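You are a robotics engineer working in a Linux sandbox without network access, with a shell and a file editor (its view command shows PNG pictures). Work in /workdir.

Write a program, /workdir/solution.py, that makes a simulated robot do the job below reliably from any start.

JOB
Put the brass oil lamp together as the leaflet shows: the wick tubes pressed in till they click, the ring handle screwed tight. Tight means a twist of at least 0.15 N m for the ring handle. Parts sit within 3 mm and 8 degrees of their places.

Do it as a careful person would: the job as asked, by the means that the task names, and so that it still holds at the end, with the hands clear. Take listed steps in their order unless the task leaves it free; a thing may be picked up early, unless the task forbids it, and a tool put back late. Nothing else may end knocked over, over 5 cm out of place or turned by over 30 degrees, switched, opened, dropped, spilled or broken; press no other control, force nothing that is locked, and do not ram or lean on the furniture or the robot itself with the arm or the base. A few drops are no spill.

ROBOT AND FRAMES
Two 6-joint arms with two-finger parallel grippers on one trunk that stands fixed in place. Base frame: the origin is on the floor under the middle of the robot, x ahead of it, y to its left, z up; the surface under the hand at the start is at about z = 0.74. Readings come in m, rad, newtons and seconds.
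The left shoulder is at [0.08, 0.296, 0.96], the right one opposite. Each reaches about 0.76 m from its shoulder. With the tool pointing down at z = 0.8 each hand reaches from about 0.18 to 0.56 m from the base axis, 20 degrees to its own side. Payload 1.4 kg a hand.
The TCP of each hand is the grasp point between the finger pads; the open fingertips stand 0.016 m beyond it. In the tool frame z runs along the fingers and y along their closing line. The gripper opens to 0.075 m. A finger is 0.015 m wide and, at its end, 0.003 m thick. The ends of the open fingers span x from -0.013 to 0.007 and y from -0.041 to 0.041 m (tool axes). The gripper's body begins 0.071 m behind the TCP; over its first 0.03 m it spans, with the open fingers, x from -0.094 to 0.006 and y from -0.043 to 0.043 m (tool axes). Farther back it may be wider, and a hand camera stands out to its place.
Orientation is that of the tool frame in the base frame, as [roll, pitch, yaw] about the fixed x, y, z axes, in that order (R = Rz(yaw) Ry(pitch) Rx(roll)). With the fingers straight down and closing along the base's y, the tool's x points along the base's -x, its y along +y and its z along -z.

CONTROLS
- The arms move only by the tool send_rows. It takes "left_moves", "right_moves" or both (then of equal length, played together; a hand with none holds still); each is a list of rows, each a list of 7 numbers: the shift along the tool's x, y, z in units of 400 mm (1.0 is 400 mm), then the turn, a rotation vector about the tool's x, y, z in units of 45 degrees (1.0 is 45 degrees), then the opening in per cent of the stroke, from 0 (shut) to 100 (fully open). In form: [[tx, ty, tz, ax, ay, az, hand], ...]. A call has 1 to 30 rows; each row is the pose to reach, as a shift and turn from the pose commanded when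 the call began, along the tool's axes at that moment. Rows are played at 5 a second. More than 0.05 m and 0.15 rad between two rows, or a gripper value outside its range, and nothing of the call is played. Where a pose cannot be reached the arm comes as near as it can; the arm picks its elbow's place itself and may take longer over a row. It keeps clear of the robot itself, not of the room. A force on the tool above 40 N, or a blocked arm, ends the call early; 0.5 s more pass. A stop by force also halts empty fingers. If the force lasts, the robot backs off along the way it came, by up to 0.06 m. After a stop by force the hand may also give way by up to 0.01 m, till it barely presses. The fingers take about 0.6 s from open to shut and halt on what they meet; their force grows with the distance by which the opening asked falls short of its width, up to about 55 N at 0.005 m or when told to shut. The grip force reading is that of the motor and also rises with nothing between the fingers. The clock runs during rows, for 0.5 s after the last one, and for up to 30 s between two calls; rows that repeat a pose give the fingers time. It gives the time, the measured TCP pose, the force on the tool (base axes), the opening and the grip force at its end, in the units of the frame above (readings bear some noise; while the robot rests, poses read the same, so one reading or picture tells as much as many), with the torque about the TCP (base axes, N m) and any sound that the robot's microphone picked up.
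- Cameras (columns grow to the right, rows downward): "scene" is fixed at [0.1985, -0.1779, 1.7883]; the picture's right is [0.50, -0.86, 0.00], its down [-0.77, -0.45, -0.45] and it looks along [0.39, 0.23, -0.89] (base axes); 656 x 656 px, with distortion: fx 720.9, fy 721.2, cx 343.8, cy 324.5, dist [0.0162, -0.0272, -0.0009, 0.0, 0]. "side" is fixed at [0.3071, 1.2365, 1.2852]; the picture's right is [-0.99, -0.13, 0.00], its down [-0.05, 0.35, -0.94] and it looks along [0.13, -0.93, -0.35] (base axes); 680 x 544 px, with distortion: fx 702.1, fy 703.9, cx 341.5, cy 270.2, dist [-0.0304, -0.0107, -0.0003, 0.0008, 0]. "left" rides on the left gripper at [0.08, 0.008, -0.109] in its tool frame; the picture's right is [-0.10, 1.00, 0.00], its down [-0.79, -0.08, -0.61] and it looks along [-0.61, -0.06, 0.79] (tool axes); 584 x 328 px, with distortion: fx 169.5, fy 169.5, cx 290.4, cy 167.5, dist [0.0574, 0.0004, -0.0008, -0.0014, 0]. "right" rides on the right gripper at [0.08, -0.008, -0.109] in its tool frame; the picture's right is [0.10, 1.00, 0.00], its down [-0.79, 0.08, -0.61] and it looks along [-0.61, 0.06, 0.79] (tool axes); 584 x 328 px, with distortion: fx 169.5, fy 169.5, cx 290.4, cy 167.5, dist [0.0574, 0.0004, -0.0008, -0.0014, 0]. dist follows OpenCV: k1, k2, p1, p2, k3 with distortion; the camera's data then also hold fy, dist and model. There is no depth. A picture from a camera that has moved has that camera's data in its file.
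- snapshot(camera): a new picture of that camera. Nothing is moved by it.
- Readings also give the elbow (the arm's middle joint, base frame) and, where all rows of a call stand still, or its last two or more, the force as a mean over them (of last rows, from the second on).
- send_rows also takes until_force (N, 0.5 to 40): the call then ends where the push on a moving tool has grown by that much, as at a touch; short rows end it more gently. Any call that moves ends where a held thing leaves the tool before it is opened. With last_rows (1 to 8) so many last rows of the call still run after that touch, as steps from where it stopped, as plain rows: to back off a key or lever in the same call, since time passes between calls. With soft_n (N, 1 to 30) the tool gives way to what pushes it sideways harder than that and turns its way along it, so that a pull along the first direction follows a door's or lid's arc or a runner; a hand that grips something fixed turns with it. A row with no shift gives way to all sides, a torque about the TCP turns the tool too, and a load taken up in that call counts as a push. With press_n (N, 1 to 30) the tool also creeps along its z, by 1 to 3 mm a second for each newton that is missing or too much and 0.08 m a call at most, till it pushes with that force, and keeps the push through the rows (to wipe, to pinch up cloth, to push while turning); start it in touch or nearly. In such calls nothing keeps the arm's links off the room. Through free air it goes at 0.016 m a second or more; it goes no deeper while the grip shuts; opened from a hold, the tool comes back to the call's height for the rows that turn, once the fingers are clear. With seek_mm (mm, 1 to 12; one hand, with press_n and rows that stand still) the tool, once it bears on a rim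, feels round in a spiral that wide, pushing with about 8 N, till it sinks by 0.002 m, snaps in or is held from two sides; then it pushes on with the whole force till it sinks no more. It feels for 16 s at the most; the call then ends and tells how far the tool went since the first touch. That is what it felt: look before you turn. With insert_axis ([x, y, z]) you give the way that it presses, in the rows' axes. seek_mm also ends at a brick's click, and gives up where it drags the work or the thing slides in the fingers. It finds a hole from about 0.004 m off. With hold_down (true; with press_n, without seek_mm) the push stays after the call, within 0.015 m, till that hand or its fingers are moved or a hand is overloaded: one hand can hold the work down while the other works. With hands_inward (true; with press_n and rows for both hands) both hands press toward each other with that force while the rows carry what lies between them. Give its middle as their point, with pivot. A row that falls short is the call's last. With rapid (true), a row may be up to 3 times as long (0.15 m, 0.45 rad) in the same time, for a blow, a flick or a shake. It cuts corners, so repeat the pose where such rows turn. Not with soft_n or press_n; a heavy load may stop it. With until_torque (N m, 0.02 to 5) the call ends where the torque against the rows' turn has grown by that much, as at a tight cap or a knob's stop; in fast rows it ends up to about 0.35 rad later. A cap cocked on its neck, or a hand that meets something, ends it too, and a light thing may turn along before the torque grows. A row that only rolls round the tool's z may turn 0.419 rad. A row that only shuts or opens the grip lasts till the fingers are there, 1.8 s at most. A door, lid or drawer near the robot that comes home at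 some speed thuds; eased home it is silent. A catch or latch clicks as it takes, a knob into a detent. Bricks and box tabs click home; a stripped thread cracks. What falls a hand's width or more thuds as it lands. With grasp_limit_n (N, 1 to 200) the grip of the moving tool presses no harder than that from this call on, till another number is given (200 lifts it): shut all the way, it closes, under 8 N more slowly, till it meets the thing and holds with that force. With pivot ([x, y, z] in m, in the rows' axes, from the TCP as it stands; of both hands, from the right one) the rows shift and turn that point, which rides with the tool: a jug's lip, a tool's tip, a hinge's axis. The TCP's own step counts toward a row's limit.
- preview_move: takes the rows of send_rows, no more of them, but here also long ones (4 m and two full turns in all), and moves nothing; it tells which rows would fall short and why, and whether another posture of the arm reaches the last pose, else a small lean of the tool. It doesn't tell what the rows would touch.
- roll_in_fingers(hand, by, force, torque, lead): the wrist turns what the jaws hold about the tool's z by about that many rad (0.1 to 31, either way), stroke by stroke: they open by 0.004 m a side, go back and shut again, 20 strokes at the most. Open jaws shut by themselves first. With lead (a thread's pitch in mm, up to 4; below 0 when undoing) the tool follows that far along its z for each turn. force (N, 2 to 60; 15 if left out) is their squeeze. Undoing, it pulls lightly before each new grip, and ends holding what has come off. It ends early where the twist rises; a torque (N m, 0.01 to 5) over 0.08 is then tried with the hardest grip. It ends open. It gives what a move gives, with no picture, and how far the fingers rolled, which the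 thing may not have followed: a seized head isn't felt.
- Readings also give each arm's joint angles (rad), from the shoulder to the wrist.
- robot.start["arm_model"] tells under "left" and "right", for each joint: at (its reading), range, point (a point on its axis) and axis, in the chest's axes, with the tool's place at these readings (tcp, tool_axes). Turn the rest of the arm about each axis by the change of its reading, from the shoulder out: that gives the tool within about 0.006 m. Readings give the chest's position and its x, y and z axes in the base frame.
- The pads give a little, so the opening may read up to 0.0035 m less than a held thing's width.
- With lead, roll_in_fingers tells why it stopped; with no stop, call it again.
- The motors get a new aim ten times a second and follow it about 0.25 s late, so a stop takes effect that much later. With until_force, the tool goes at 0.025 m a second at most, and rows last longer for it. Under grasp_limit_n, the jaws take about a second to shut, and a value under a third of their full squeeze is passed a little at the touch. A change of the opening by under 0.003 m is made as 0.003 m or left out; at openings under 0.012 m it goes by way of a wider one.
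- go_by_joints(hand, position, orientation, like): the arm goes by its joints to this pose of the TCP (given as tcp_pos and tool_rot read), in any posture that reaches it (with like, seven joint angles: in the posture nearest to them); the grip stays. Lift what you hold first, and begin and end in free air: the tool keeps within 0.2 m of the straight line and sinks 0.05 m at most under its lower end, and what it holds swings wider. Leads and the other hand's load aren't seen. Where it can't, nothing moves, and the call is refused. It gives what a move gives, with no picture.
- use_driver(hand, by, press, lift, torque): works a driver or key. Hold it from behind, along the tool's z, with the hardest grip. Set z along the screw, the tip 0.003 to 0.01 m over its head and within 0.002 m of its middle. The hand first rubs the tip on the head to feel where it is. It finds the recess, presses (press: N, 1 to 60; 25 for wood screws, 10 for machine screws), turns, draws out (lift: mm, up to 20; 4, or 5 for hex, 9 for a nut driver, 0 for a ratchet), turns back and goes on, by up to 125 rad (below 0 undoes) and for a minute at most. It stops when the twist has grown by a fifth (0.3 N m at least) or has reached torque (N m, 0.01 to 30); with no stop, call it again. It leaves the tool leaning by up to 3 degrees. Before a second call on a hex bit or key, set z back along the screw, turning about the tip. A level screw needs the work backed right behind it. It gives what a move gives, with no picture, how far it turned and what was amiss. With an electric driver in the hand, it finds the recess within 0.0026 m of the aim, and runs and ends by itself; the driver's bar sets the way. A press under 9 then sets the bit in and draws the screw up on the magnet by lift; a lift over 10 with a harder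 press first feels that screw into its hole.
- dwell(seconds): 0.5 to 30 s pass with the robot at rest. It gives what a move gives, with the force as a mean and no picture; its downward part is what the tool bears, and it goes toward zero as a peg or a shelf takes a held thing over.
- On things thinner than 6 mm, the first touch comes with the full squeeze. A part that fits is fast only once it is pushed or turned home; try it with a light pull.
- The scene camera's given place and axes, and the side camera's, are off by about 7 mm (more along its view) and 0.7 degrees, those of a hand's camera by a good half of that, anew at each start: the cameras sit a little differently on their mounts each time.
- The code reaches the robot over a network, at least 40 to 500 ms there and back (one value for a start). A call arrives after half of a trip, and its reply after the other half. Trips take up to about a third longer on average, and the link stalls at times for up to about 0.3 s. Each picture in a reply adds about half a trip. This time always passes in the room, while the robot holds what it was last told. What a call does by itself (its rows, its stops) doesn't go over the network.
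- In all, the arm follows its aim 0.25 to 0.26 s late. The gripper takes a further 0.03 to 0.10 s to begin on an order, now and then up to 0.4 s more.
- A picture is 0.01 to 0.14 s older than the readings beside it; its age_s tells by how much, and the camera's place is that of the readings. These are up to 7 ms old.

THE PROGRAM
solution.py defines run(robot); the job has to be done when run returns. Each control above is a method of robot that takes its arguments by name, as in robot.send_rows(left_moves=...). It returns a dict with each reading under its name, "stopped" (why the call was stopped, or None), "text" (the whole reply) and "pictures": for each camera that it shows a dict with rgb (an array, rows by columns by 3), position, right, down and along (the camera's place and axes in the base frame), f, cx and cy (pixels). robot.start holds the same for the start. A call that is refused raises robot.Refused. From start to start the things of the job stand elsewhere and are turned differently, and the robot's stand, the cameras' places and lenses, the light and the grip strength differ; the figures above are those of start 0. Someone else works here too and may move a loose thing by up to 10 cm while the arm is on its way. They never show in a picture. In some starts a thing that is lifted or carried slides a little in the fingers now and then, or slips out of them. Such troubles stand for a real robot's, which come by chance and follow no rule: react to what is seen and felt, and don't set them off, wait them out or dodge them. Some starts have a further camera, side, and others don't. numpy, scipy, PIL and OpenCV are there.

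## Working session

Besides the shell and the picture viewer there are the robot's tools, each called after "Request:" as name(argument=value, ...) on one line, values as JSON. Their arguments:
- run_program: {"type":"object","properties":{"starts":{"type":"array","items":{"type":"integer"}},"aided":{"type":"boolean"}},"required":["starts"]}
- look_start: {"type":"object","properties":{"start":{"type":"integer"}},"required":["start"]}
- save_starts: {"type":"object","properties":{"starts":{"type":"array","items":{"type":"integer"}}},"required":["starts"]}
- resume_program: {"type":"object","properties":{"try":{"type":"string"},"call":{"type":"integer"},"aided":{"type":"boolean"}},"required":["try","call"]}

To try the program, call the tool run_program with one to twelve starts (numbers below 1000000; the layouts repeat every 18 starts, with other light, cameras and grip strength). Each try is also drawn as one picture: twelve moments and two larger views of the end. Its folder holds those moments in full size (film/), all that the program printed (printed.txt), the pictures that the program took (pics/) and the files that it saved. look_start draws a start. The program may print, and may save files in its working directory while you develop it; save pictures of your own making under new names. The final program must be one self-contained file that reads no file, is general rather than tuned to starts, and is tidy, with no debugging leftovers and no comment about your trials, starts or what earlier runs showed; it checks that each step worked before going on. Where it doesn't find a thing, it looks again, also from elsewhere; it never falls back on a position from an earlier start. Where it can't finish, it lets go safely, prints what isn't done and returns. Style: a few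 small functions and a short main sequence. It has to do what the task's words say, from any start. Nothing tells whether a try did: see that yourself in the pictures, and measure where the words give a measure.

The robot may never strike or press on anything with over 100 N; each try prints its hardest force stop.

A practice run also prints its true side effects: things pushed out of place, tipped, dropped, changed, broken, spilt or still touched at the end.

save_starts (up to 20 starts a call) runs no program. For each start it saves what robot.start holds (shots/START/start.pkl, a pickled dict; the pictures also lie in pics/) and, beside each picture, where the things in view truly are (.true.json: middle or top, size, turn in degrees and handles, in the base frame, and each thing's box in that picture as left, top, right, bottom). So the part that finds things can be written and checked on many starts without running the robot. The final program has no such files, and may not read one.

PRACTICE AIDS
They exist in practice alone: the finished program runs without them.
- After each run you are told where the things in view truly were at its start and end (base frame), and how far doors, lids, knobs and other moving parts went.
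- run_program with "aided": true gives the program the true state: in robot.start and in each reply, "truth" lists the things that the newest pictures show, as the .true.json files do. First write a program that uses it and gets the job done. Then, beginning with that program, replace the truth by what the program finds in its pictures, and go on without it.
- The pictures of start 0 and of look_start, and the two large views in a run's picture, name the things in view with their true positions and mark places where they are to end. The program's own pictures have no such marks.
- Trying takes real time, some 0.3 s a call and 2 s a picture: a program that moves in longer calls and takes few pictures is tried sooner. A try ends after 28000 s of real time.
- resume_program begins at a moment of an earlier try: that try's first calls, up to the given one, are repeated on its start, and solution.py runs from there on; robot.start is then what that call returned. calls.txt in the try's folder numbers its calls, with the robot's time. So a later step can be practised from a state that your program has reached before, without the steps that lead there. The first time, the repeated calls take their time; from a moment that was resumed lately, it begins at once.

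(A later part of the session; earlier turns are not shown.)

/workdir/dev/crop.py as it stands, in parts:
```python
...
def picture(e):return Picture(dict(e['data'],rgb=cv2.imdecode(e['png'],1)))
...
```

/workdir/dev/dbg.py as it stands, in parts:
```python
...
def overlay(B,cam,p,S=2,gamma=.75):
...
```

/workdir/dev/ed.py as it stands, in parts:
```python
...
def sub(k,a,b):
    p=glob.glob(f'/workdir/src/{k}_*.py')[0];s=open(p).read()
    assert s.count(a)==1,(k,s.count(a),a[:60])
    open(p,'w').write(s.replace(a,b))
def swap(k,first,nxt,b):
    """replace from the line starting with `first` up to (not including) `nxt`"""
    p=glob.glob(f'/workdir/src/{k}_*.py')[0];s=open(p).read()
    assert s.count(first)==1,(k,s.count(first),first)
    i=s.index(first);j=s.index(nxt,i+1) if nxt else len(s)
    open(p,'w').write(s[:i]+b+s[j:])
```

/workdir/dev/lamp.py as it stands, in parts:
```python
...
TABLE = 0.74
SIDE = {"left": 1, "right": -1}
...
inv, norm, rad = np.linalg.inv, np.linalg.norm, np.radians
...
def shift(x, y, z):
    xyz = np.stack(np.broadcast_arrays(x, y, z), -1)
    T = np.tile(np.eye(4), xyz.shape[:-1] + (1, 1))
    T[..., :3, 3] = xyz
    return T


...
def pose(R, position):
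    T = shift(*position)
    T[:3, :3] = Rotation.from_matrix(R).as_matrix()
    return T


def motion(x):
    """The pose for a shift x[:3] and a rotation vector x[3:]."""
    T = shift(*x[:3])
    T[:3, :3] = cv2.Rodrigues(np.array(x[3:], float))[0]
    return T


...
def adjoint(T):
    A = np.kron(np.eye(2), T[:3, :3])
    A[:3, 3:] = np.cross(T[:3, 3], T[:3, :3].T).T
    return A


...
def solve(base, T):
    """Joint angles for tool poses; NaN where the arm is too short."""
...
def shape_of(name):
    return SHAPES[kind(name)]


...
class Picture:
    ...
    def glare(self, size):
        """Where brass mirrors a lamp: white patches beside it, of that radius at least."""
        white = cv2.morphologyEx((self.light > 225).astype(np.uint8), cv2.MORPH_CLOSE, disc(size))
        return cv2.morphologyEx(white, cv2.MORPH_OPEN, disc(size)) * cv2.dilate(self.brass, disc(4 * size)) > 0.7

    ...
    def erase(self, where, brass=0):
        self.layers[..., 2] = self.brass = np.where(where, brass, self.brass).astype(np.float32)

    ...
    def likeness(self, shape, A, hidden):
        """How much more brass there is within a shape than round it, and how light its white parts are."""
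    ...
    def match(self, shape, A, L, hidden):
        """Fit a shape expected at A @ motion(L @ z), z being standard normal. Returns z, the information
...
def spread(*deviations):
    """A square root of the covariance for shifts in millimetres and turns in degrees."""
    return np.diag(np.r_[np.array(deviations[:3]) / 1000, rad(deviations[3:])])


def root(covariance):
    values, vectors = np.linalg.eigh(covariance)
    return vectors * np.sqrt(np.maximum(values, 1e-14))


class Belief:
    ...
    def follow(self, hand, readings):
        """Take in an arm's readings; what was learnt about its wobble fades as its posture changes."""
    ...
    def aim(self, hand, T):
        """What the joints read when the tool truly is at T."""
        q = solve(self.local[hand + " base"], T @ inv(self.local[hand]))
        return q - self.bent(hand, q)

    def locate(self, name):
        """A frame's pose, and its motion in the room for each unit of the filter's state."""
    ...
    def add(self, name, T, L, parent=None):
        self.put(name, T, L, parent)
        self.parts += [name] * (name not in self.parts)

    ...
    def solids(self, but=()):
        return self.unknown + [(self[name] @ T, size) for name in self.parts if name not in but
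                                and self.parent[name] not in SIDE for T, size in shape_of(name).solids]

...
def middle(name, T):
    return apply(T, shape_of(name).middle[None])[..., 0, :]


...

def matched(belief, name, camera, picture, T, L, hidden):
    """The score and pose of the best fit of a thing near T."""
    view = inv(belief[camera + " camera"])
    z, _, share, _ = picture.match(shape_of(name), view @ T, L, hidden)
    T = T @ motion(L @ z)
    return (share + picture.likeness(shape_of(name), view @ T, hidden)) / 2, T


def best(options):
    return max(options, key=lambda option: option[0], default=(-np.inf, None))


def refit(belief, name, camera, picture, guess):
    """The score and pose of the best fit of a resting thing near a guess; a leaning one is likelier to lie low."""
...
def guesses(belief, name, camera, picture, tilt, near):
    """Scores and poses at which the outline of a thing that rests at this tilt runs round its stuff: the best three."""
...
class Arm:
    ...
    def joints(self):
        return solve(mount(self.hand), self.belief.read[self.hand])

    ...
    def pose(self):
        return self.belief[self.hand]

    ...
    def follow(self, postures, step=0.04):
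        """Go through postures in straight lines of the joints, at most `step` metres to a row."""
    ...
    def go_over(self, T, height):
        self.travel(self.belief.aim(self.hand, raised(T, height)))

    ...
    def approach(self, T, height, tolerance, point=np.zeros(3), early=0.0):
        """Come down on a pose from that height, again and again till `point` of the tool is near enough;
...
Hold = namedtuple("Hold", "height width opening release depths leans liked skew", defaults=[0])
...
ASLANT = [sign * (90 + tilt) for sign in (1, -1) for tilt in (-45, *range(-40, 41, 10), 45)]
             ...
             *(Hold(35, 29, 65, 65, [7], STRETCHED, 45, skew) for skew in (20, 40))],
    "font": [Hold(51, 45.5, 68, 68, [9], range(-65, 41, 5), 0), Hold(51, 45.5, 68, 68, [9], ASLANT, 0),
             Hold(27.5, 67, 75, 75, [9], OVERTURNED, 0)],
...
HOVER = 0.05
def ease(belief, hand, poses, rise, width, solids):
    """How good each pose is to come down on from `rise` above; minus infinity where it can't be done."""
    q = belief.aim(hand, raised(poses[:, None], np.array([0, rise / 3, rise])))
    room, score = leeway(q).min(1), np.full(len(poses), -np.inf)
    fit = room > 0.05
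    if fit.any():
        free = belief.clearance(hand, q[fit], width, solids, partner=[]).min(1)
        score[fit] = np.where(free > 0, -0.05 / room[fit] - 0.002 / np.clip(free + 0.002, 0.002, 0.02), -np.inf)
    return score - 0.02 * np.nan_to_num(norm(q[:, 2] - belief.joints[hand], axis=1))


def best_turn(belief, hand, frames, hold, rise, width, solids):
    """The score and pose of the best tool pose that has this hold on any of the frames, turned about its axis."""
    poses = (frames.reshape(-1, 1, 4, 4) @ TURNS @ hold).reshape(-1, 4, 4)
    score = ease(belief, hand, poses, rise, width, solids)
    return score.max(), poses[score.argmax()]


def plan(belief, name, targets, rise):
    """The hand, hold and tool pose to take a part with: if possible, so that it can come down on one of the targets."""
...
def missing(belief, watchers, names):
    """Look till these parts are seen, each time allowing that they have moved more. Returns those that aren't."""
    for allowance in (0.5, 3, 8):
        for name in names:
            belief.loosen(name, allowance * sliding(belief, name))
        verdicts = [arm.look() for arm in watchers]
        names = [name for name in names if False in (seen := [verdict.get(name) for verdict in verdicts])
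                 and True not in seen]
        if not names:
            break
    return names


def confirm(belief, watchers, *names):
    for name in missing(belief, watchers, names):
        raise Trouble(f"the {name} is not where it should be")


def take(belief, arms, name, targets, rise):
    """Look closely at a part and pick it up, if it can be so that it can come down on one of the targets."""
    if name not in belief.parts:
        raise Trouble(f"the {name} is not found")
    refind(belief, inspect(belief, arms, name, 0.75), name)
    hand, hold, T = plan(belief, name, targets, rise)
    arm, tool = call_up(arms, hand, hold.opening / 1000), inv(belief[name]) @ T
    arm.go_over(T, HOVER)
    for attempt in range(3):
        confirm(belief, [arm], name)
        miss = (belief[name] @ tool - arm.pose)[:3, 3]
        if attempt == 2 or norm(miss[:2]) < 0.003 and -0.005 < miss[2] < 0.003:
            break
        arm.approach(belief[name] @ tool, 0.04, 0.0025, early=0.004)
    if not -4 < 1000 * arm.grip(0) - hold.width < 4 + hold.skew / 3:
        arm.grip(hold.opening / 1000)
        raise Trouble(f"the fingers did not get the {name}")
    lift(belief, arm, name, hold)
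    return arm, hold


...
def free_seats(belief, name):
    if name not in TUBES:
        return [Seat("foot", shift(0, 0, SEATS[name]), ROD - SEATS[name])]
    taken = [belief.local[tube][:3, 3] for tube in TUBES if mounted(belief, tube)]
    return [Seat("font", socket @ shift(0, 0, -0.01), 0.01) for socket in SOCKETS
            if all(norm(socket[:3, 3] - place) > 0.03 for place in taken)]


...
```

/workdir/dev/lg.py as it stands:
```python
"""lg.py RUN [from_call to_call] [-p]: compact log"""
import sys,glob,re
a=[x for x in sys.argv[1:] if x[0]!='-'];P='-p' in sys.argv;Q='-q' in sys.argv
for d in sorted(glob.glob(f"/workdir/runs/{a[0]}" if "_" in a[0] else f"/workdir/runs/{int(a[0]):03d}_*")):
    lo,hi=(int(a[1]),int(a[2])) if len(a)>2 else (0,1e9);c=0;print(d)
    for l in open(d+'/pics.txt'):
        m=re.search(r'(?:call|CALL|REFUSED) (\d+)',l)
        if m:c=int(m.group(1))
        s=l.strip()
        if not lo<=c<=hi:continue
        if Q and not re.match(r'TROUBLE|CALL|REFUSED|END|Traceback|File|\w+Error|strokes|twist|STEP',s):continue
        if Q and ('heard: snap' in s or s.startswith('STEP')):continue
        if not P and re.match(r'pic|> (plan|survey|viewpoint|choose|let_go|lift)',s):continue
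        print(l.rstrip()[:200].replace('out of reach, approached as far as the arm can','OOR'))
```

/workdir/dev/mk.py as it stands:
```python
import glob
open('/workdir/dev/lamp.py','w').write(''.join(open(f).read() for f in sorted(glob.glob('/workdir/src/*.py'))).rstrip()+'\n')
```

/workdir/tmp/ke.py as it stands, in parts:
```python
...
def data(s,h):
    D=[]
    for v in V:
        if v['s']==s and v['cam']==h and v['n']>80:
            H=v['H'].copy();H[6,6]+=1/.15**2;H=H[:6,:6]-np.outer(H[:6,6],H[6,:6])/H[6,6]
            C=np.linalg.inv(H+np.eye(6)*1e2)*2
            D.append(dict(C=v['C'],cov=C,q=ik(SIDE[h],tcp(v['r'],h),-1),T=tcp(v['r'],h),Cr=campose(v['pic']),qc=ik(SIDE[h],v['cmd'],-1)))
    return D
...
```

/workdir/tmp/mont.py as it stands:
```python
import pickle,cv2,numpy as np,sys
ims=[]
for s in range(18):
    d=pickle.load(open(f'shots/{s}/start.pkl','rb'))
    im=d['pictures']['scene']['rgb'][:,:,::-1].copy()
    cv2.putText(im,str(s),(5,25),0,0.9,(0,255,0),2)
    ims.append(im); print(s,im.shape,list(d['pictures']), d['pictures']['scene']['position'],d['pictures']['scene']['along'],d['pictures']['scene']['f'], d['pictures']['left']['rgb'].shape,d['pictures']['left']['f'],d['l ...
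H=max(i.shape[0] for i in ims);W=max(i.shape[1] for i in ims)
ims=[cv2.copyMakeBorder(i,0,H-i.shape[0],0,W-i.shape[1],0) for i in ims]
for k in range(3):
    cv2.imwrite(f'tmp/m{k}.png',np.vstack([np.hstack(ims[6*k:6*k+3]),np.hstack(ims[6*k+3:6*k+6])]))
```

```bash
cd /workdir/dev && cat wrap.py ed.py mont.py final.py; python lg.py 034_start10 0 140 -p | head -120
```

```text
"""dev wrapper: logs, overlays, state pickles"""
import os,re,time,sys,traceback,copy
from dbg import *
import lamp
N=[0];LOG=[];CALLS=[];NC=[0];T=[0.0];TRUTH={};DEPTH=[0];ARMS={}
def log(*a):print(*a,file=open('pics.txt','a'))
_look=lamp.Belief.take_in
def take_in(B,cam,p):
    NC[0]+=1;v=_look(B,cam,p);N[0]+=1;log(' '*DEPTH[0]+' pic',N[0],cam,brief(B))
    if OVER[0]:cv2.imwrite('o%03d_%s.jpg'%(N[0],cam),overlay(B,cam,p,2 if cam!='scene' else 1))
    LOG.append(dict(n=N[0],cam=cam,call=NC[0],rel={n:B.relation(n,cam+' camera')[0] for n in B.parts+list(SIDE)},world={n:B[n] for n in B.parts+list(SIDE)},width=dict(B.width),parent=dict(B.parent),data={k:v for k,v in p.data.items() if k!='rgb'},png=cv2.imencode('.png',p.data['rgb'])[1]))
    return v
OVER=[True]
lamp.Belief.take_in=take_in
_call=lamp.Arm.call
def call(a,control,**k):
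    NC[0]+=1
    try:r=_call(a,control,**k)
    except a.robot.Refused as e:
        log(' '*DEPTH[0]+' REFUSED',NC[0],control,a.hand,str(e)[:200]);raise
    T[0]=r['time']
    for t in r.get('truth') or []:TRUTH[t['name'] if t['name']!='wick tube' else 'tube%d'%sum(1 for u in r['truth'][:r['truth'].index(t)] if u['name']=='wick tube')]=t
    extra=[l for l in r['text'].split('\n') if l.strip() and not re.match(r'(left|right)(_| joints)|time|chest|stop',l)]
    if r['stopped'] or (extra and control!='snapshot' and re.search('heard|reach|short|slid|left the',' '.join(extra))):log(' '*DEPTH[0]+' CALL',NC[0],control,a.hand,r['stopped'],' '.join(extra)[:260])
    CALLS.append(dict(n=NC[0],hand=a.hand,control=control,sent=a.sent,load=a.belief.load[a.hand],opt={x:y for x,y in k.items() if 'moves' not in x},r={x:v for x,v in r.items() if x not in('pictures',)}))
    return r
lamp.Arm.call=call
def traced(name,owner=lamp):
    f=getattr(owner,name)
    def g(*a,**k):
        d=[x if isinstance(x,str) else x.hand if isinstance(x,(lamp.Arm,lamp.Grasp)) else None for x in a]
        log(' '*DEPTH[0]+'>',name,*[x for x in d if x],'call',NC[0],'t %.0f'%T[0]);DEPTH[0]+=1;c=time.process_time()
        try:
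            r=f(*a,**k)
            if name=='plan' and r:
                z=r.pose[:3,2];log(' '*DEPTH[0]+'=',r.hand,tuple(r.hold[:4]),r.hold.skew,'take',r.pose[:3,3].round(3),'z',z.round(2),'cpu %.1f'%(time.process_time()-c))
            if name=='bring':log(' '*DEPTH[0]+'= put',r[1][:3,3].round(3),r[1][:3,2].round(2))
            if name in('choose_spot','choose_aside'):log(' '*DEPTH[0]+'=',r if r.ndim==1 else r[:3,3])
            if name=='viewpoint':log(' '*DEPTH[0]+'=',r)
            if name=='survey':log(' '*DEPTH[0]+'=',brief(a[0]),'|',' '.join('%s(%.0f,%.0f,%.0f)'%(n,*(middle(n,a[0][n])*1000)) for n in a[3] if n in a[0].parts))
            return r
        except lamp.Trouble as e:
            if not getattr(e,'told',0):log(' '*DEPTH[0]+'TROUBLE',e,'call',NC[0]);e.told=1
            raise
        finally:DEPTH[0]-=1
    g.__name__=name;setattr(owner,name,g)
for n in 'overview take bring inspect sits lift let_go set_down set_aside stand_foot watch enter lower fit push screw wind tighten clear_hands plan choose_spot choose_aside viewpoint survey'.split():traced(n)
_persist=lamp.persist
def persist(B,arms,step,*names):
    ARMS.update(arms)
    st={h:{k:v for k,v in vars(a).items() if k not in('robot','belief','reply','picture')} for h,a in arms.items()}
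    pickle.dump((B,st,N[0]),open('state_%03d.pkl'%NC[0],'wb'))
    log('STEP',step.__name__,*names,'call',NC[0],'t %.0f'%T[0],'cpu %.0f'%time.process_time())
    return _persist(B,arms,step,*names)
lamp.persist=persist
def save():pickle.dump(LOG,open('log.pkl','wb'));pickle.dump(CALLS,open('calls.pkl','wb'))
def restore(robot,path):
    B,st,N[0]=pickle.load(open(path,'rb'));NC[0]=int(re.search(r'state_(\d+)',path).group(1))
    arms={h:Arm(robot,B,h) for h in SIDE}
    for h in SIDE:vars(arms[h]).update(st[h]);B.follow(h,robot.start)
    return B,arms
def guarded(f):
    try:f()
    except Exception:
        log(traceback.format_exc());print(traceback.format_exc()[-700:])
    finally:save();log('END call',NC[0],'t %.0f'%T[0],'cpu %.0f'%time.process_time())
def run(robot):guarded(lambda:lamp.run(robot))
import glob
def sub(k,a,b):
    p=glob.glob(f'/workdir/src/{k}_*.py')[0];s=open(p).read()
    assert s.count(a)==1,(k,s.count(a),a[:60])
    open(p,'w').write(s.replace(a,b))
def swap(k,first,nxt,b):
    """replace from the line starting with `first` up to (not including) `nxt`"""
    p=glob.glob(f'/workdir/src/{k}_*.py')[0];s=open(p).read()
    assert s.count(first)==1,(k,s.count(first),first)
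    i=s.index(first);j=s.index(nxt,i+1) if nxt else len(s)
    open(p,'w').write(s[:i]+b+s[j:])
import sys,glob,cv2,numpy as np
# usage: mont.py run cols scale[,x0,y0,x1,y1] n n n   (overlay pictures, 2x)
run=sorted(glob.glob(f'/workdir/runs/{sys.argv[1]}*'))[0];cols=int(sys.argv[2]);a=[float(x) for x in sys.argv[3].split(',')];ims=[]
for n in sys.argv[4:]:
    im=cv2.imread(glob.glob(f'{run}/o{int(n):03d}_*')[0])
    if len(a)>1:im=im[int(a[2]*2):int(a[4]*2),int(a[1]*2):int(a[3]*2)]
    im=cv2.resize(im,None,fx=a[0]/2,fy=a[0]/2,interpolation=cv2.INTER_AREA if a[0]<2 else cv2.INTER_CUBIC);cv2.putText(im,n,(5,20),0,.7,(0,255,255),2);ims.append(im)
H=max(i.shape[0] for i in ims);W=max(i.shape[1] for i in ims);ims=[np.pad(i,((0,H-i.shape[0]),(0,W-i.shape[1]),(0,0))) for i in ims]
while len(ims)%cols:ims.append(ims[0]*0)
cv2.imwrite('/workdir/tmp/a.png',np.vstack([np.hstack(ims[i:i+cols]) for i in range(0,len(ims),cols)]))
import glob
text=''.join(open(f).read() for f in sorted(glob.glob('/workdir/src/*.py'))).rstrip()+'\n'
open('/workdir/solution.py','w').write(''.join(l for l in text.splitlines(True) if not l.rstrip().endswith('#DEV')))
/workdir/runs/034_start10
STEP begin stem call 0 t 0 cpu 0
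> clear_hands call 0 t 0
> overview call 2 t 8
  pic 1 scene
 > survey scene call 3 t 8
  = leaflet:1/0.49/0.8 foot:1/0.93/0.8 foot:175/0.91/1.2 board:1/0.85/0.8 board:190/0.76/0.6 font:1/0.85/0.8 font:213/0.84/0.5 ring:1/0.93/97.6 ring:122/0.86/0.2 cover:1/0.96/0.8 cover:61/0.95/0.1 ste
  pic 2 left left:201/0.95/1.8 foot:40/0.97/1.1 font:186/0.67/1.9 stem:81/0.89/0.8 t1:43/0.49/1.1
  pic 3 right right:207/1.00/2.0 board:169/0.86/0.9 foot:228/0.96/0.8 ring:96/0.83/0.4 cover:19/0.58/1.4 stem:51/1.00/0.3 t3:37/0.54/1.1 t2:48/0.62/0.7 t1:34/0.82/0.7
> stand_foot call 5 t 8
 > choose_spot call 5 t 8
  = [0.34 0.04 0.74]
 > bring foot call 5 t 8
  > take foot call 5 t 8
   > inspect foot call 5 t 8
    > viewpoint right call 5 t 8
     = [ 0.5949  0.8348  1.2323  0.8554 -0.04    1.2036]
    pic 4 right right:70/0.96/2.1 font:16/1.00/0.7 stem:161/0.95/1.3 t1:19/0.42/1.2 t2:46/0.70/1.7 t3:14/0.93/1.3
   > survey right call 7 t 19
    = foot:1/1.08/0.8 foot:343/0.89/0.2 | foot(576,-112,837)
   > plan foot call 7 t 19
    = right (178, 7.5, 45, 45) 0 take [ 0.575 -0.112  0.917] z [ 0.58  0.27 -0.77] cpu 0.2
    pic 5 right right:210/0.91/1.8 foot:207/1.00/2.9 font:194/0.91/1.4 stem:72/0.99/1.2
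   miss [-0.7  0.6 -1. ] [0. 0. 0. 0. 0. 0.]
    pic 6 right right:210/0.96/1.6 foot:296/0.99/2.8 font:223/0.79/2.4 stem:75/0.99/1.4
   > lift right foot call 12 t 32
     pic 7 right foot:240/0.99/0.8 font:189/0.93/1.6 stem:74/0.99/1.6
  = put [0.339 0.038 0.913] [ 0.22  0.59 -0.78]
 > set_down right foot call 20 t 38
   pic 8 right foot:239/1.00/0.5 font:189/0.81/2.7 stem:84/0.94/0.9
   miss [ 0.4  0.1 -1.9] [0. 0. 0. 0. 0. 0.]
  > let_go right foot call 40 t 55
   pic 9 right right:208/0.89/1.0 foot:214/0.97/0.9 font:178/0.81/1.7 stem:132/0.94/1.2
> fit stem call 46 t 60
 > bring stem call 46 t 60
  > take stem call 46 t 60
   > inspect stem call 46 t 60
    > viewpoint left call 47 t 66
     = [-0.317   1.2862  0.9799 -0.2551 -0.8833 -1.743 ]
    pic 10 left left:75/0.93/1.8 ring:16/0.00/0.0
   > survey left call 49 t 73
    = stem:1/0.00/0.0 |
   TROUBLE the stem is not where it was seen call 49
> clear_hands call 49 t 73
> overview call 50 t 80
  pic 11 scene board:190/0.75/0.5 foot:178/0.92/0.4 font:214/0.84/0.3 ring:122/0.87/0.4 cover:61/0.95/0.4 t1:35/0.80/0.1 t2:32/0.62/0.2 t3:34/0.59/0.2
 > survey scene call 51 t 80
  = stem:1/0.94/0.8 stem:70/0.93/0.6 | leaflet(750,-342,874) foot(339,41,837) board(343,-301,749) font(485,143,768) ring(475,-233,748) cover(476,-374,752) stem(734,22,775) tube 1(495,-6,749) tube 2(35
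  pic 12 left left:91/0.97/1.0 foot:115/0.72/1.4 font:180/0.73/1.4 stem:76/0.89/1.0 t1:43/0.58/0.5
  pic 13 right right:211/0.98/0.8 board:169/0.86/0.7 foot:52/0.90/1.3 ring:94/0.89/0.5 cover:42/0.71/0.5 stem:92/0.98/0.9 t3:37/0.54/0.4 t2:46/0.72/0.9 t1:33/0.88/0.8
> stand_foot call 53 t 80
 > choose_spot call 53 t 80
  = [0.34 0.04 0.74]
> fit stem call 53 t 80
 > sits stem call 53 t 80
  > inspect stem perhaps call 53 t 80
   > viewpoint left call 53 t 80
    = [-0.3503  0.5728  2.0337 -0.0379 -0.7371  0.236 ]
   pic 14 left left:91/0.98/1.1 board:141/0.90/2.0 foot:576/0.93/1.9 font:345/0.76/0.7 ring:43/0.98/1.2 t2:34/0.79/1.1 t1:30/0.37/0.9 t3:40/0.53/0.9 cover:27/0.70/0.2
   sits 0.02917966937937389
 > bring stem call 55 t 86
  > take stem call 55 t 86
   > inspect stem call 55 t 86
    > viewpoint left call 55 t 86
     = [-0.5277  1.443   0.6653 -0.0375 -0.0652 -1.8304]
    pic 15 left left:91/0.96/0.8
   > survey left call 58 t 95
    = stem:1/1.02/0.8 stem:201/0.85/1.4 | stem(732,23,775)
   > plan stem call 58 t 95
    = left (65, 28.5, 52, 52) 0 take [0.727 0.025 0.805] z [ 0.84 -0.33 -0.42] cpu 0.1
    pic 16 left left:193/0.99/1.8 stem:188/0.86/3.1
   miss [-1.4  0.  -2.5] [0. 0. 0. 0. 0. 0.]
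    pic 17 left left:193/1.00/1.5 stem:191/1.00/2.0
   > lift left stem call 63 t 106
     pic 18 left stem:162/0.99/1.6
  = put [0.339 0.046 0.838] [ 0.08 -0.91 -0.41]
 > watch left call 66 t 113
  > viewpoint right call 66 t 113
   = [ 0.8982  0.0661  2.2748  0.3185 -0.1589 -1.6735]
 > enter stem call 67 t 117
   pic 19 left board:74/0.97/0.6 foot:31/1.00/2.4 stem:128/0.95/0.8 cover:45/0.98/0.3
   pic 20 right right:95/0.98/1.8 board:121/0.97/1.7 foot:330/0.90/1.5 stem:171/0.86/0.9 font:174/0.85/0.9 t2:26/1.00/0.8 t3:31/0.61/0.6 t1:26/0.73/1.2
   miss [ 3.6 -5.4  7.7] [0. 0. 0. 0. 0. 0.]
   miss [0.8 0.3 0. ] [ 3. -0. 11. 16. 11. -0.]
   pic 21 left board:100/0.99/1.3 foot:93/0.91/0.4 stem:130/0.91/0.8 ring:40/0.60/1.4 cover:43/0.88/0.3
   pic 22 right right:97/0.98/1.6 board:120/0.97/0.5 foot:335/0.91/0.9 stem:232/0.98/1.2 font:178/0.79/0.6 t2:25/0.92/0.5 t3:31/0.68/0.4 t1:28/0.75/0.3
   miss [-0.5  0.3 -0.8] [ 2. -1. 12. 16.  9. -2.]
   pic 23 left board:102/0.98/0.3 foot:98/0.84/0.4 stem:122/0.90/0.5 ring:50/0.82/0.5 cover:43/0.95/0.2
   pic 24 right right:97/0.98/1.4 board:120/0.95/0.3 foot:335/0.90/0.5 stem:234/0.88/1.2 font:176/0.85/0.5 t2:26/0.96/0.4 t3:31/0.74/0.2 t1:28/0.82/0.4
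   pic 25 right right:97/0.98/1.2 board:121/0.96/0.2 foot:304/0.88/0.8 stem:222/0.82/3.3 font:176/0.84/0.9 t2:25/0.96/0.5 t3:31/0.77/0.5 t1:28/0.75/0.2
   entered [ -0.5322   0.5929 150.4851] 0.159
 > lower left stem call 78 t 130
 > let_go left stem foot call 83 t 140
  pic 26 left left:100/0.89/1.0 board:54/0.96/1.5 foot:53/0.81/2.4 cover:46/0.96/0.3
  pic 27 right right:97/0.98/1.1 board:121/0.97/0.4 foot:274/0.88/0.4 font:175/0.84/0.5 stem:65/0.95/1.2 t2:24/0.88/0.2 t3:31/0.71/0.2 t1:27/0.67/0.4
   seated [ 0.0426 -0.3694 -0.3417]
STEP fit font call 90 t 147 cpu 18
> fit font call 90 t 147
 > bring font call 90 t 147
  > take font call 90 t 147
   > inspect font call 90 t 147
    > viewpoint left call 91 t 152
     = [-0.2235  0.5722  1.7926  0.2686 -0.871  -1.6356]
    pic 28 left left:91/0.98/1.2 board:72/0.96/0.9 foot:169/0.59/1.5 stem:89/0.87/0.8 t1:32/0.69/1.0 ring:33/0.91/0.3 t2:27/0.70/0.3 cover:27/0.63/0.3 t3:18/0.89/0.2
   > survey left call 93 t 154
    = font:1/1.06/0.8 font:352/0.91/1.3 | font(485,144,769)
   > plan font call 93 t 154
    = left (51, 45.5, 68, 68) 0 take [0.481 0.148 0.799] z [ 0.29 -0.31 -0.91] cpu 0.4
    pic 29 left left:196/1.00/1.4 board:160/0.98/1.3 foot:250/0.98/2.5 font:324/0.87/0.8 stem:155/0.86/0.7 ring:50/0.98/0.7 t1:28/0.50/0.7 t2:46/0.54/1.1 cover:33/0.73/0.1 t3:44/0.43/0.4
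   miss [-1.4  0.1 -1.4] [0. 0. 0. 0. 0. 0.]
    pic 30 left left:190/1.00/1.2 board:149/0.97/0.6 foot:204/0.82/2.2 font:372/0.83/1.3 stem:129/0.81/1.6 ring:28/0.64/0.2 t2:50/0.64/0.9 cover:22/0.64/0.5 t3:45/0.51/0.1
   > lift left font call 98 t 164
     pic 31 left board:176/0.98/1.4 foot:176/0.97/1.9 font:328/0.80/5.8 stem:120/0.89/1.0 ring:51/0.96/0.4 t1:19/0.68/1.1 t2:47/0.40/0.9 cover:35/0.80/0.4 t3:46/0.43/0.3
  = put [0.335 0.045 0.907] [ 0.27 -0.3  -0.92]
 > watch left call 101 t 173
  > viewpoint right call 101 t 173
   = [ 0.5005  0.2055  2.3868 -0.1341  0.4438 -1.5201]
 > enter font call 102 t 176
   pic 32 left font:217/0.74/3.5 foot:103/0.96/3.4 t2:28/0.43/0.4 t1:25/0.48/0.4 t3:20/0.35/0.2
   pic 33 right right:91/0.97/0.9 foot:308/0.89/0.8 font:231/0.85/3.2 stem:46/0.98/0.9 t2:37/0.65/1.2 t3:46/0.63/0.8Exception ignored on flushing sys.stdout:
BrokenPipeError: [Errno 32] Broken pipe
```

```bash
cd /workdir/dev && python mont.py 034_start10 2 1.2 10 15 && cp ../tmp/a.png ../tmp/b1.png && python lg.py 034_start14 205 216 -p | cut -c1-220
```

```text
/workdir/runs/034_start14
 > sits tube 2 call 205 t 338
  > inspect tube 2 perhaps call 205 t 338
   > viewpoint right call 206 t 345
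    = [ 0.2828  0.9361  1.1963  1.0054  0.7958 -0.523 ]
   pic 63 right right:94/0.99/1.4 foot:125/0.91/1.5 font:190/0.84/1.5 stem:21/1.00/0.8 cover:101/0.99/0.9
   sits 0.03611470731863545
 > bring tube 2 call 208 t 349
  > take tube 2 call 208 t 349
   > inspect tube 2 call 208 t 349
    > viewpoint right call 208 t 349
     = [ 0.2417  0.4439  2.2943 -0.1592 -0.6936 -0.1006]
    pic 64 right right:94/0.74/1.5 t3:34/0.74/1.3
   > survey right call 210 t 354
    = t2:1/1.13/89.4 t2:93/0.89/0.2 | tube 2(389,-282,750)
   > plan tube 2 call 210 t 354
    = right (20, 16.5, 27, 34) 0 take [ 0.385 -0.276  0.759] z [ 0.16 -0.32 -0.93] cpu 1.4
    pic 65 right right:192/0.92/1.9 board:208/0.92/1.9 ring:237/0.73/2.6 t2:45/0.89/0.8
   miss [-1.1 -0.5 15.4] [0. 0. 0. 0. 0. 0.]
   TROUBLE the hand came down on something call 213
> clear_hands call 213 t 365
> overview call 215 t 369
  pic 66 scene board:195/0.89/2.1 foot:133/0.98/0.3 font:70/0.71/1.4 ring:125/0.84/0.6 cover:65/0.97/0.2 t2:30/0.80/0.3 t3:32/0.81/0.2
 > survey scene call 216 t 369
  =  | leaflet(799,-319,874) foot(335,17,837) board(304,-327,749) font(335,17,874) ring(311,-380,761) cover(437,-83,752) stem(335,17,810) tube 1(283,-14,901) tube 2(389,-281,749) tube 3(556,-299,749)
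  pic 67 left left:92/0.89/0.5 foot:125/0.76/0.3 cover:29/1.00/0.8
  pic 68 right right:200/0.93/1.9 board:169/0.82/0.7 foot:39/0.67/0.5 ring:113/0.54/0.7 cover:78/0.94/1.1 t2:25/0.72/0.5 t3:22/0.68/0.5
```

View /workdir/tmp/b1.png

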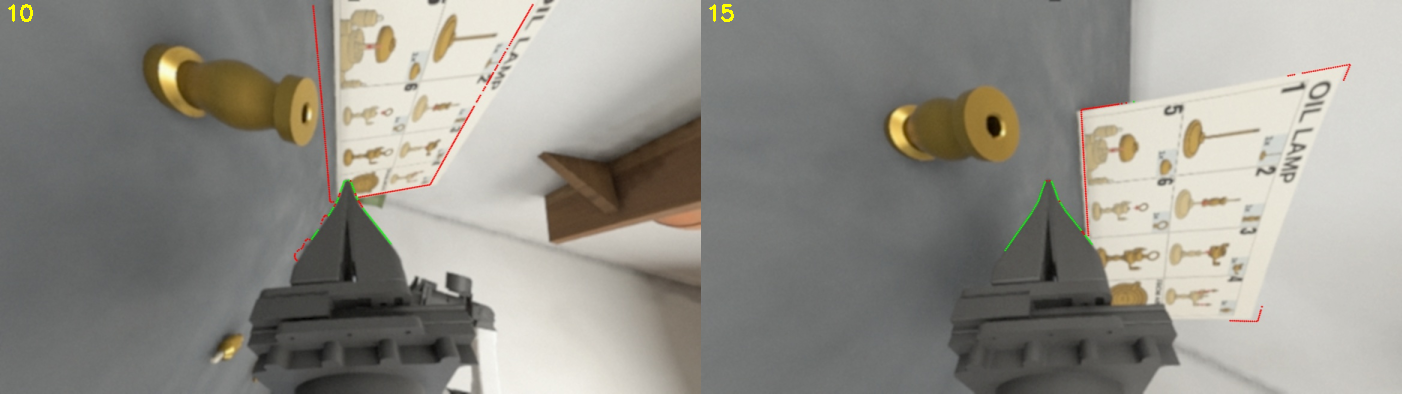

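```bash
cd /workdir/dev && cat dbg.py; grep -n "survey scene" -A1 ../runs/034_start10/pics.txt | grep -o "stem([^)]*)" | head; python mont.py 034_start14 1 2.4,150,0,450,260 65 
```

```text
import lamp,pickle,json,glob,cv2,numpy as np
from lamp import *
np.set_printoptions(precision=4,suppress=True,linewidth=170)
NAME={'lamp foot':'foot','lamp stem':'stem','oil font':'font','font cover':'cover','wick tube':'tube','ring handle':'ring'}
def all_truth(s):
    T={}
    for f in glob.glob(f'/workdir/shots/{s%18}/pics/*.true.json'):
        for t in json.load(open(f))['things']:T[(t['name'],tuple(t['centre']))]=t
    return [T[k] for k in sorted(T)]
def truepose(t):
    k=NAME[t['name']];R=shift(*t['centre'])@spin(2,rad(t['yaw']))
    if k=='tube':return R@spin(1,np.pi/2)@shift(0,0,-.019)
    if k=='ring':return R@spin(0,rad(t['tilt']))@shift(0,0,-.033)
    if k=='font':R=R@spin(2,-np.pi/2)@shift(-.015,0,0)
    R[2,3]=.74;return R
def true_parts(s):
    out={};i=0
    for t in all_truth(s):
        if t['name'] in NAME:
            k=NAME[t['name']]
            if k=='tube':i+=1;k=f'tube {i}'
            out[k]=truepose(t)
    return out
def prior(k,s=4):
    k=k.split()[0]
    return {'tube':spread(.2,s,s,6,.5,.1),'ring':spread(s,2,s,5,5,5),'font':spread(s,s,.1,.1,.1,3)}.get(k,spread(s,s,.1,.1,.1,.1))
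def overlay(B,cam,p,S=2,gamma=.75):
    im=cv2.resize((255*(p.data['rgb'][:,:,::-1]/255.)**gamma).astype(np.uint8),None,fx=S,fy=S,interpolation=cv2.INTER_CUBIC)
    shapes={n:shape_of(n) for n in B.parts}|{h:finger_shape(B.width[h]) for h in SIDE}
    for n in list(B.parts)+([cam] if cam in SIDE else []):
        X,u,nn,k=p.outline(shapes[n],B.relation(n,cam+' camera')[0],B.cover(cam,p,n))
        if not len(u):continue
        d,ok=p.edges(u,nn,k,1.5)
        for a,o in zip(u,ok&(abs(d)<.8)):cv2.circle(im,tuple(np.round(((a+.5)*S-.5)*8).astype(int)),7 if S>1 else 4,(0,255,0) if o else (0,0,255),-1,16,3)
    return im
def brief(B):
    s=' '.join('%s:%d/%.2f/%.1f'%(n.replace('ube ',''),c,sh,z) for n,c,sh,z in B.trace if c);B.trace.clear();return s
stem(735,22,775)
stem(734,22,775)
stem(339,39,810)
```

View /workdir/tmp/a.png

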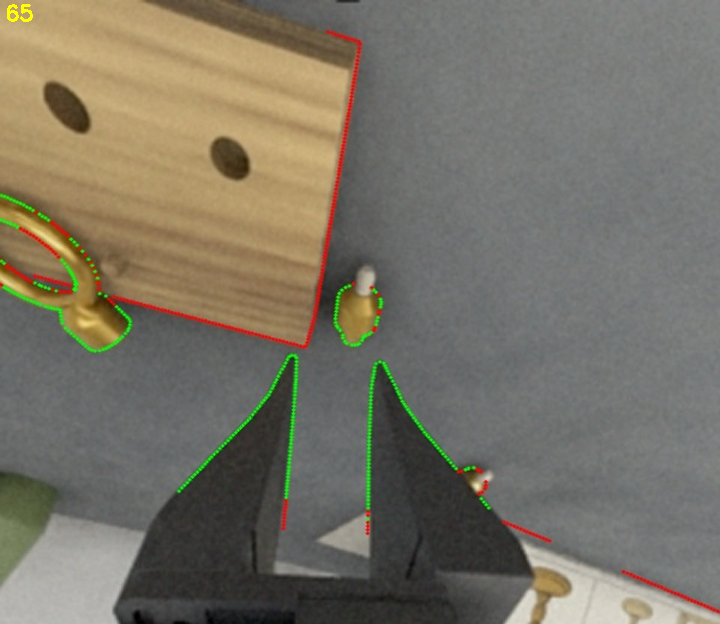

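```bash
cd /workdir/dev && cat > rp.py <<'EOF'
"""rebuild a belief + picture from a log entry"""
from dbg import *
import sys
def load(run,n):
    d=sorted(glob.glob(f'/workdir/runs/{run}*'))[0]
    e=[x for x in pickle.load(open(d+'/log.pkl','rb')) if x['n']==n][0]
    sts=sorted(glob.glob(d+'/state_*.pkl'));st=[s for s in sts if int(s[-7:-4])<=e['call']][-1]
    B=pickle.load(open(st,'rb'))[0]
    calls=[c for c in pickle.load(open(d+'/calls.pkl','rb')) if c['n']<=e['call']]
    if calls:
        for h in SIDE:B.follow(h,calls[-1]['r'])
    p=Picture(dict(e['data'],rgb=cv2.imdecode(e['png'],1)))
    cam=e['cam'];C=e['world']['left']@inv(e['rel']['left'])
    B.local[cam+' camera']=inv(B[cam] if cam in SIDE else np.eye(4))@C
    B.parts=[]
    for k,T in e['world'].items():
        if k not in SIDE:B.add(k,T,spread(1,1,1,1,1,1))
    B.trace.clear()
    return B,p,cam,e
EOF
cat > ../tmp/s1.py <<'EOF'
import sys;sys.path.insert(0,'/workdir/dev')
from rp import *
B,p,cam,e=load('034_start10',10)
last=shift(.735,.022,.74)
print(B[cam+' camera'])
p.erase(p.glare(0.005 * p.data["f"] / (p.pose[2, 3] - TABLE)), 1)
g=guesses(B,'stem',cam,p,0,middle('stem',last))
print([(round(s,2),T[:3,3]) for s,T in g])
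for T in [T for _,T in g]+[last]:
    s,U=refit(B,'stem',cam,p,T);print(s,U[:3,3])
B.add('stem',last,spread(1,1,1,1,1,1))
cv2.imwrite('/workdir/tmp/a.png',np.vstack([overlay(B,cam,p,1),cv2.cvtColor((p.brass*255).astype(np.uint8),8)]))
EOF
python ../tmp/s1.py
```

```text
[[ 0.1908 -0.9254 -0.3275  0.7323]
 [-0.2129  0.2867 -0.9341  0.1205]
 [ 0.9583  0.2479 -0.1423  0.874 ]
 [ 0.      0.      0.      1.    ]]
[(np.float32(0.38), array([0.738, 0.005, 0.74 ])), (np.float32(0.29), array([ 0.741, -0.028,  0.74 ])), (np.float32(0.21), array([0.735, 0.026, 0.74 ]))]
0.3637444136929825 [0.7363 0.0038 0.74  ]
0.26910668296193696 [ 0.742  -0.0296  0.74  ]
0.28974540236562235 [0.7376 0.0081 0.74  ]
0.36333086020703426 [0.7364 0.004  0.7401]
```

View /workdir/tmp/a.png

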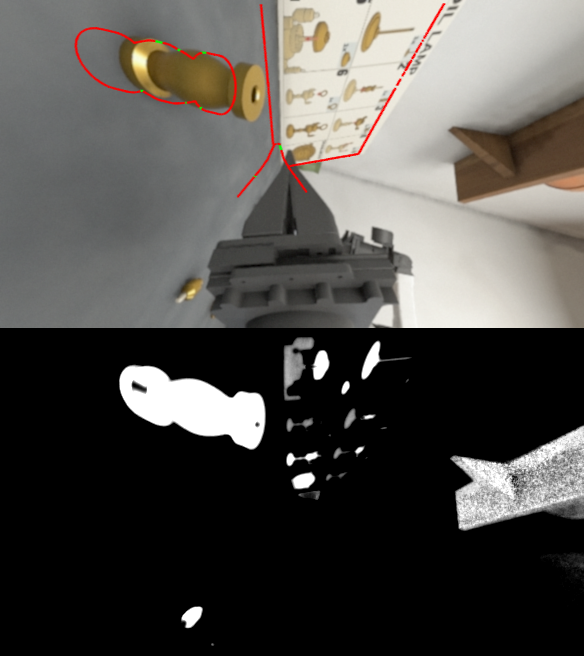

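```bash
cd /workdir/dev && cp -r ../src ../tmp/src_034 && grep -c "heard" ../runs/034_start*/pics.txt && grep -h "heard" ../runs/034_start*/pics.txt | sed 's/CALL [0-9]* //' | cut -c1-90 | sort | uniq -c | sort -rn | head; cat > e.py <<'EOF'
from ed import *
swap(4,'def matched(','def best(','''def matched(belief, name, camera, picture, T, L, hidden):
    """The score and pose of the best fit of a thing near T; a hand's camera may be somewhat off itself."""
    shape, (eye, G) = shape_of(name), belief.locate(camera + " camera")
    H = adjoint(inv(T)) @ G * (camera in SIDE)
    own, cameras = L @ L.T, H @ belief.P @ H.T
    both = root(own + cameras)
    z, _, share, _ = picture.match(shape, inv(eye) @ T, both, hidden)
    score = (share + picture.likeness(shape, inv(eye) @ T @ motion(both @ z), hidden)) / 2
    return score, T @ motion(own @ np.linalg.solve(own + cameras / 9, both @ z))


''')
sub(6,'''    "font": [Hold(51, 45.5, 68, 68, [9], range(-65, 41, 5), 0), Hold(51, 45.5, 68, 68, [9], ASLANT, 0),''',
'''    "font": [Hold(53, 45.5, 68, 68, [10], range(-65, 41, 5), 0), Hold(52, 45.5, 68, 68, [9], ASLANT, 0),''')
sub(7,'''    arm.go_over(T, HOVER)
    for attempt in range(3):
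        confirm(belief, [arm], name)
        miss = (belief[name] @ tool - arm.pose)[:3, 3]
        if attempt == 2 or norm(miss[:2]) < 0.003 and -0.005 < miss[2] < 0.003:
            break
        arm.approach(belief[name] @ tool, 0.04, 0.0025, early=0.004)
''','''    early = 0.004 * (T[2, 3] < TABLE + 0.025)
    arm.go_over(T, HOVER)
    for attempt in range(3):
        confirm(belief, [arm], name)
        miss = (arm.pose - belief[name] @ tool)[:3, 3]
        if attempt == 2 or norm(miss[:2]) < 0.003 and -0.0025 < miss[2] < 0.002 + early:
            break
        arm.approach(belief[name] @ tool, 0.04, 0.0025, early=early)
''')
sub(7,'''    for allowance in (0.5, 3, 8):
''','''    for allowance in (0.5, 3, 8 if belief.parent[names[0]] else 0):
''')
EOF
python e.py && python mk.py && python ../tmp/s1.py
```

```text
../runs/034_start0/pics.txt:3
../runs/034_start10/pics.txt:3
../runs/034_start11/pics.txt:3
../runs/034_start12/pics.txt:3
../runs/034_start13/pics.txt:3
../runs/034_start14/pics.txt:3
../runs/034_start15/pics.txt:3
../runs/034_start3/pics.txt:3
     17   send_rows left None heard: snap
      7   send_rows right None heard: snap
[[ 0.1908 -0.9254 -0.3275  0.7323]
 [-0.2129  0.2867 -0.9341  0.1205]
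 [ 0.9583  0.2479 -0.1423  0.874 ]
 [ 0.      0.      0.      1.    ]]
[(np.float32(0.38), array([0.738, 0.005, 0.74 ])), (np.float32(0.29), array([ 0.741, -0.028,  0.74 ])), (np.float32(0.21), array([0.735, 0.026, 0.74 ]))]
0.9429990922599063 [0.7322 0.0122 0.74  ]
0.5285064093395763 [ 0.7273 -0.0028  0.7401]
0.9479839817568482 [0.7329 0.023  0.74  ]
0.9442550158769438 [0.7325 0.0208 0.74  ]
```

```bash
cd /workdir/dev && cat > e.py <<'EOF'
from ed import *
sub(7,'''    for allowance in (0.5, 3, 8 if belief.parent[names[0]] else 0):
''','''    for allowance in (0.5, 3, 8) if belief.parent[names[0]] else (0.5, 3):
''')
sub(6,'''    return score - 0.02 * np.nan_to_num(norm(q[:, 2] - belief.joints[hand], axis=1))
''','''    folded = np.maximum(abs(q[:, 0, 4]) - 1.1, 0)  # near a right angle there, the wrist has lost one of its turns
    return score - np.nan_to_num(3 * folded + 0.02 * norm(q[:, 2] - belief.joints[hand], axis=1))
''')
EOF
python e.py && python mk.py && cat > ../tmp/s2.py <<'EOF'
import sys,re;sys.path.insert(0,'/workdir/dev')
from dbg import *
for d in sorted(glob.glob('/workdir/runs/034_*')):
    out=[]
    for m in re.finditer(r'STEP (\w+) (.*?) ?call (\d+)',open(d+'/pics.txt').read()):
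        st,name,c=m.groups()
        if st in('clear_hands','begin'):continue
        B=pickle.load(open(d+'/state_%03d.pkl'%int(c),'rb'))[0]
        seats=free_seats(B,name);targets=np.array([B[s.parent]@s.pose for s in seats]);rise=seats[0].depth+.03
        try:h,hold,T=plan(B,name,targets,rise)
        except Trouble as e:out.append(name+' X');continue
        tool=inv(B[name])@T
        tk=ease(B,h,T[None],HOVER,hold.opening/1000,B.solids())[0]
        s,U=best_turn(B,h,targets,tool,rise,hold.release/1000,B.solids([name]))
        out.append('%s %.1f/%.1f(q5 %.1f)%s'%(name.replace('ube ',''),tk,s,B.aim(h,U)[4],'S'*bool(hold.skew)))
    print(d[-7:],' | '.join(out))
EOF
OMP_NUM_THREADS=1 python ../tmp/s2.py
```

```text
_start0 font -0.3/-0.2(q5 0.1) | t1 -0.7/-0.3(q5 -1.1) | t2 -0.8/-0.3(q5 1.1) | t3 -0.7/-inf(q5 0.4)S | cover -0.7/-0.3(q5 0.2) | ring -0.8/-0.3(q5 -1.0)
start10 font -0.3/-0.2(q5 -0.0) | t1 -0.7/-0.3(q5 -0.8) | t2 -0.7/-0.3(q5 -0.9) | t3 -0.5/-0.3(q5 0.9) | cover -0.6/-0.3(q5 0.0) | ring -0.9/-0.3(q5 1.1)
start11 font -0.3/-0.2(q5 -0.1) | t1 -0.8/-0.4(q5 1.1) | t2 -1.0/-0.4(q5 -0.8) | t3 -1.0/-0.4(q5 -1.1) | cover -0.6/-0.4(q5 -0.0) | ring -0.9/-0.7(q5 -1.1)
start12 font -0.3/-0.2(q5 0.0) | t1 -0.9/-0.3(q5 1.0) | t2 -0.8/-0.4(q5 1.0) | t3 -0.7/-0.7(q5 1.0) | cover -0.8/-0.3(q5 -0.0) | ring -0.6/-inf(q5 nan)
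start13 font -0.3/-0.3(q5 -0.1) | t1 -0.9/-0.3(q5 1.0) | t2 -0.8/-0.4(q5 1.1) | t3 -0.9/-0.3(q5 -1.0) | cover -0.6/-0.3(q5 -0.0) | ring -0.6/-0.4(q5 1.1)
start14 font -0.3/-0.2(q5 0.0) | t1 -1.0/-0.3(q5 1.0) | t2 -0.7/-0.7(q5 1.2) | t3 -0.8/-0.4(q5 -1.1) | cover -0.7/-0.3(q5 -0.1) | ring -0.6/-inf(q5 nan)
start15 font -0.3/-0.3(q5 0.1) | t1 -0.8/-0.3(q5 -1.0) | t2 -0.8/-0.3(q5 1.0) | t3 -1.2/-0.3(q5 1.0) | cover -0.6/-0.3(q5 0.0) | ring -0.7/-0.9(q5 1.2)
_start3 font -0.3/-0.2(q5 0.1) | t1 -0.7/-0.6(q5 -1.2) | t2 -0.7/-inf(q5 nan)S | t3 -0.6/-1.2(q5 -1.3) | cover -0.6/-0.4(q5 0.4) | ring -0.5/-0.3(q5 -1.0)
```

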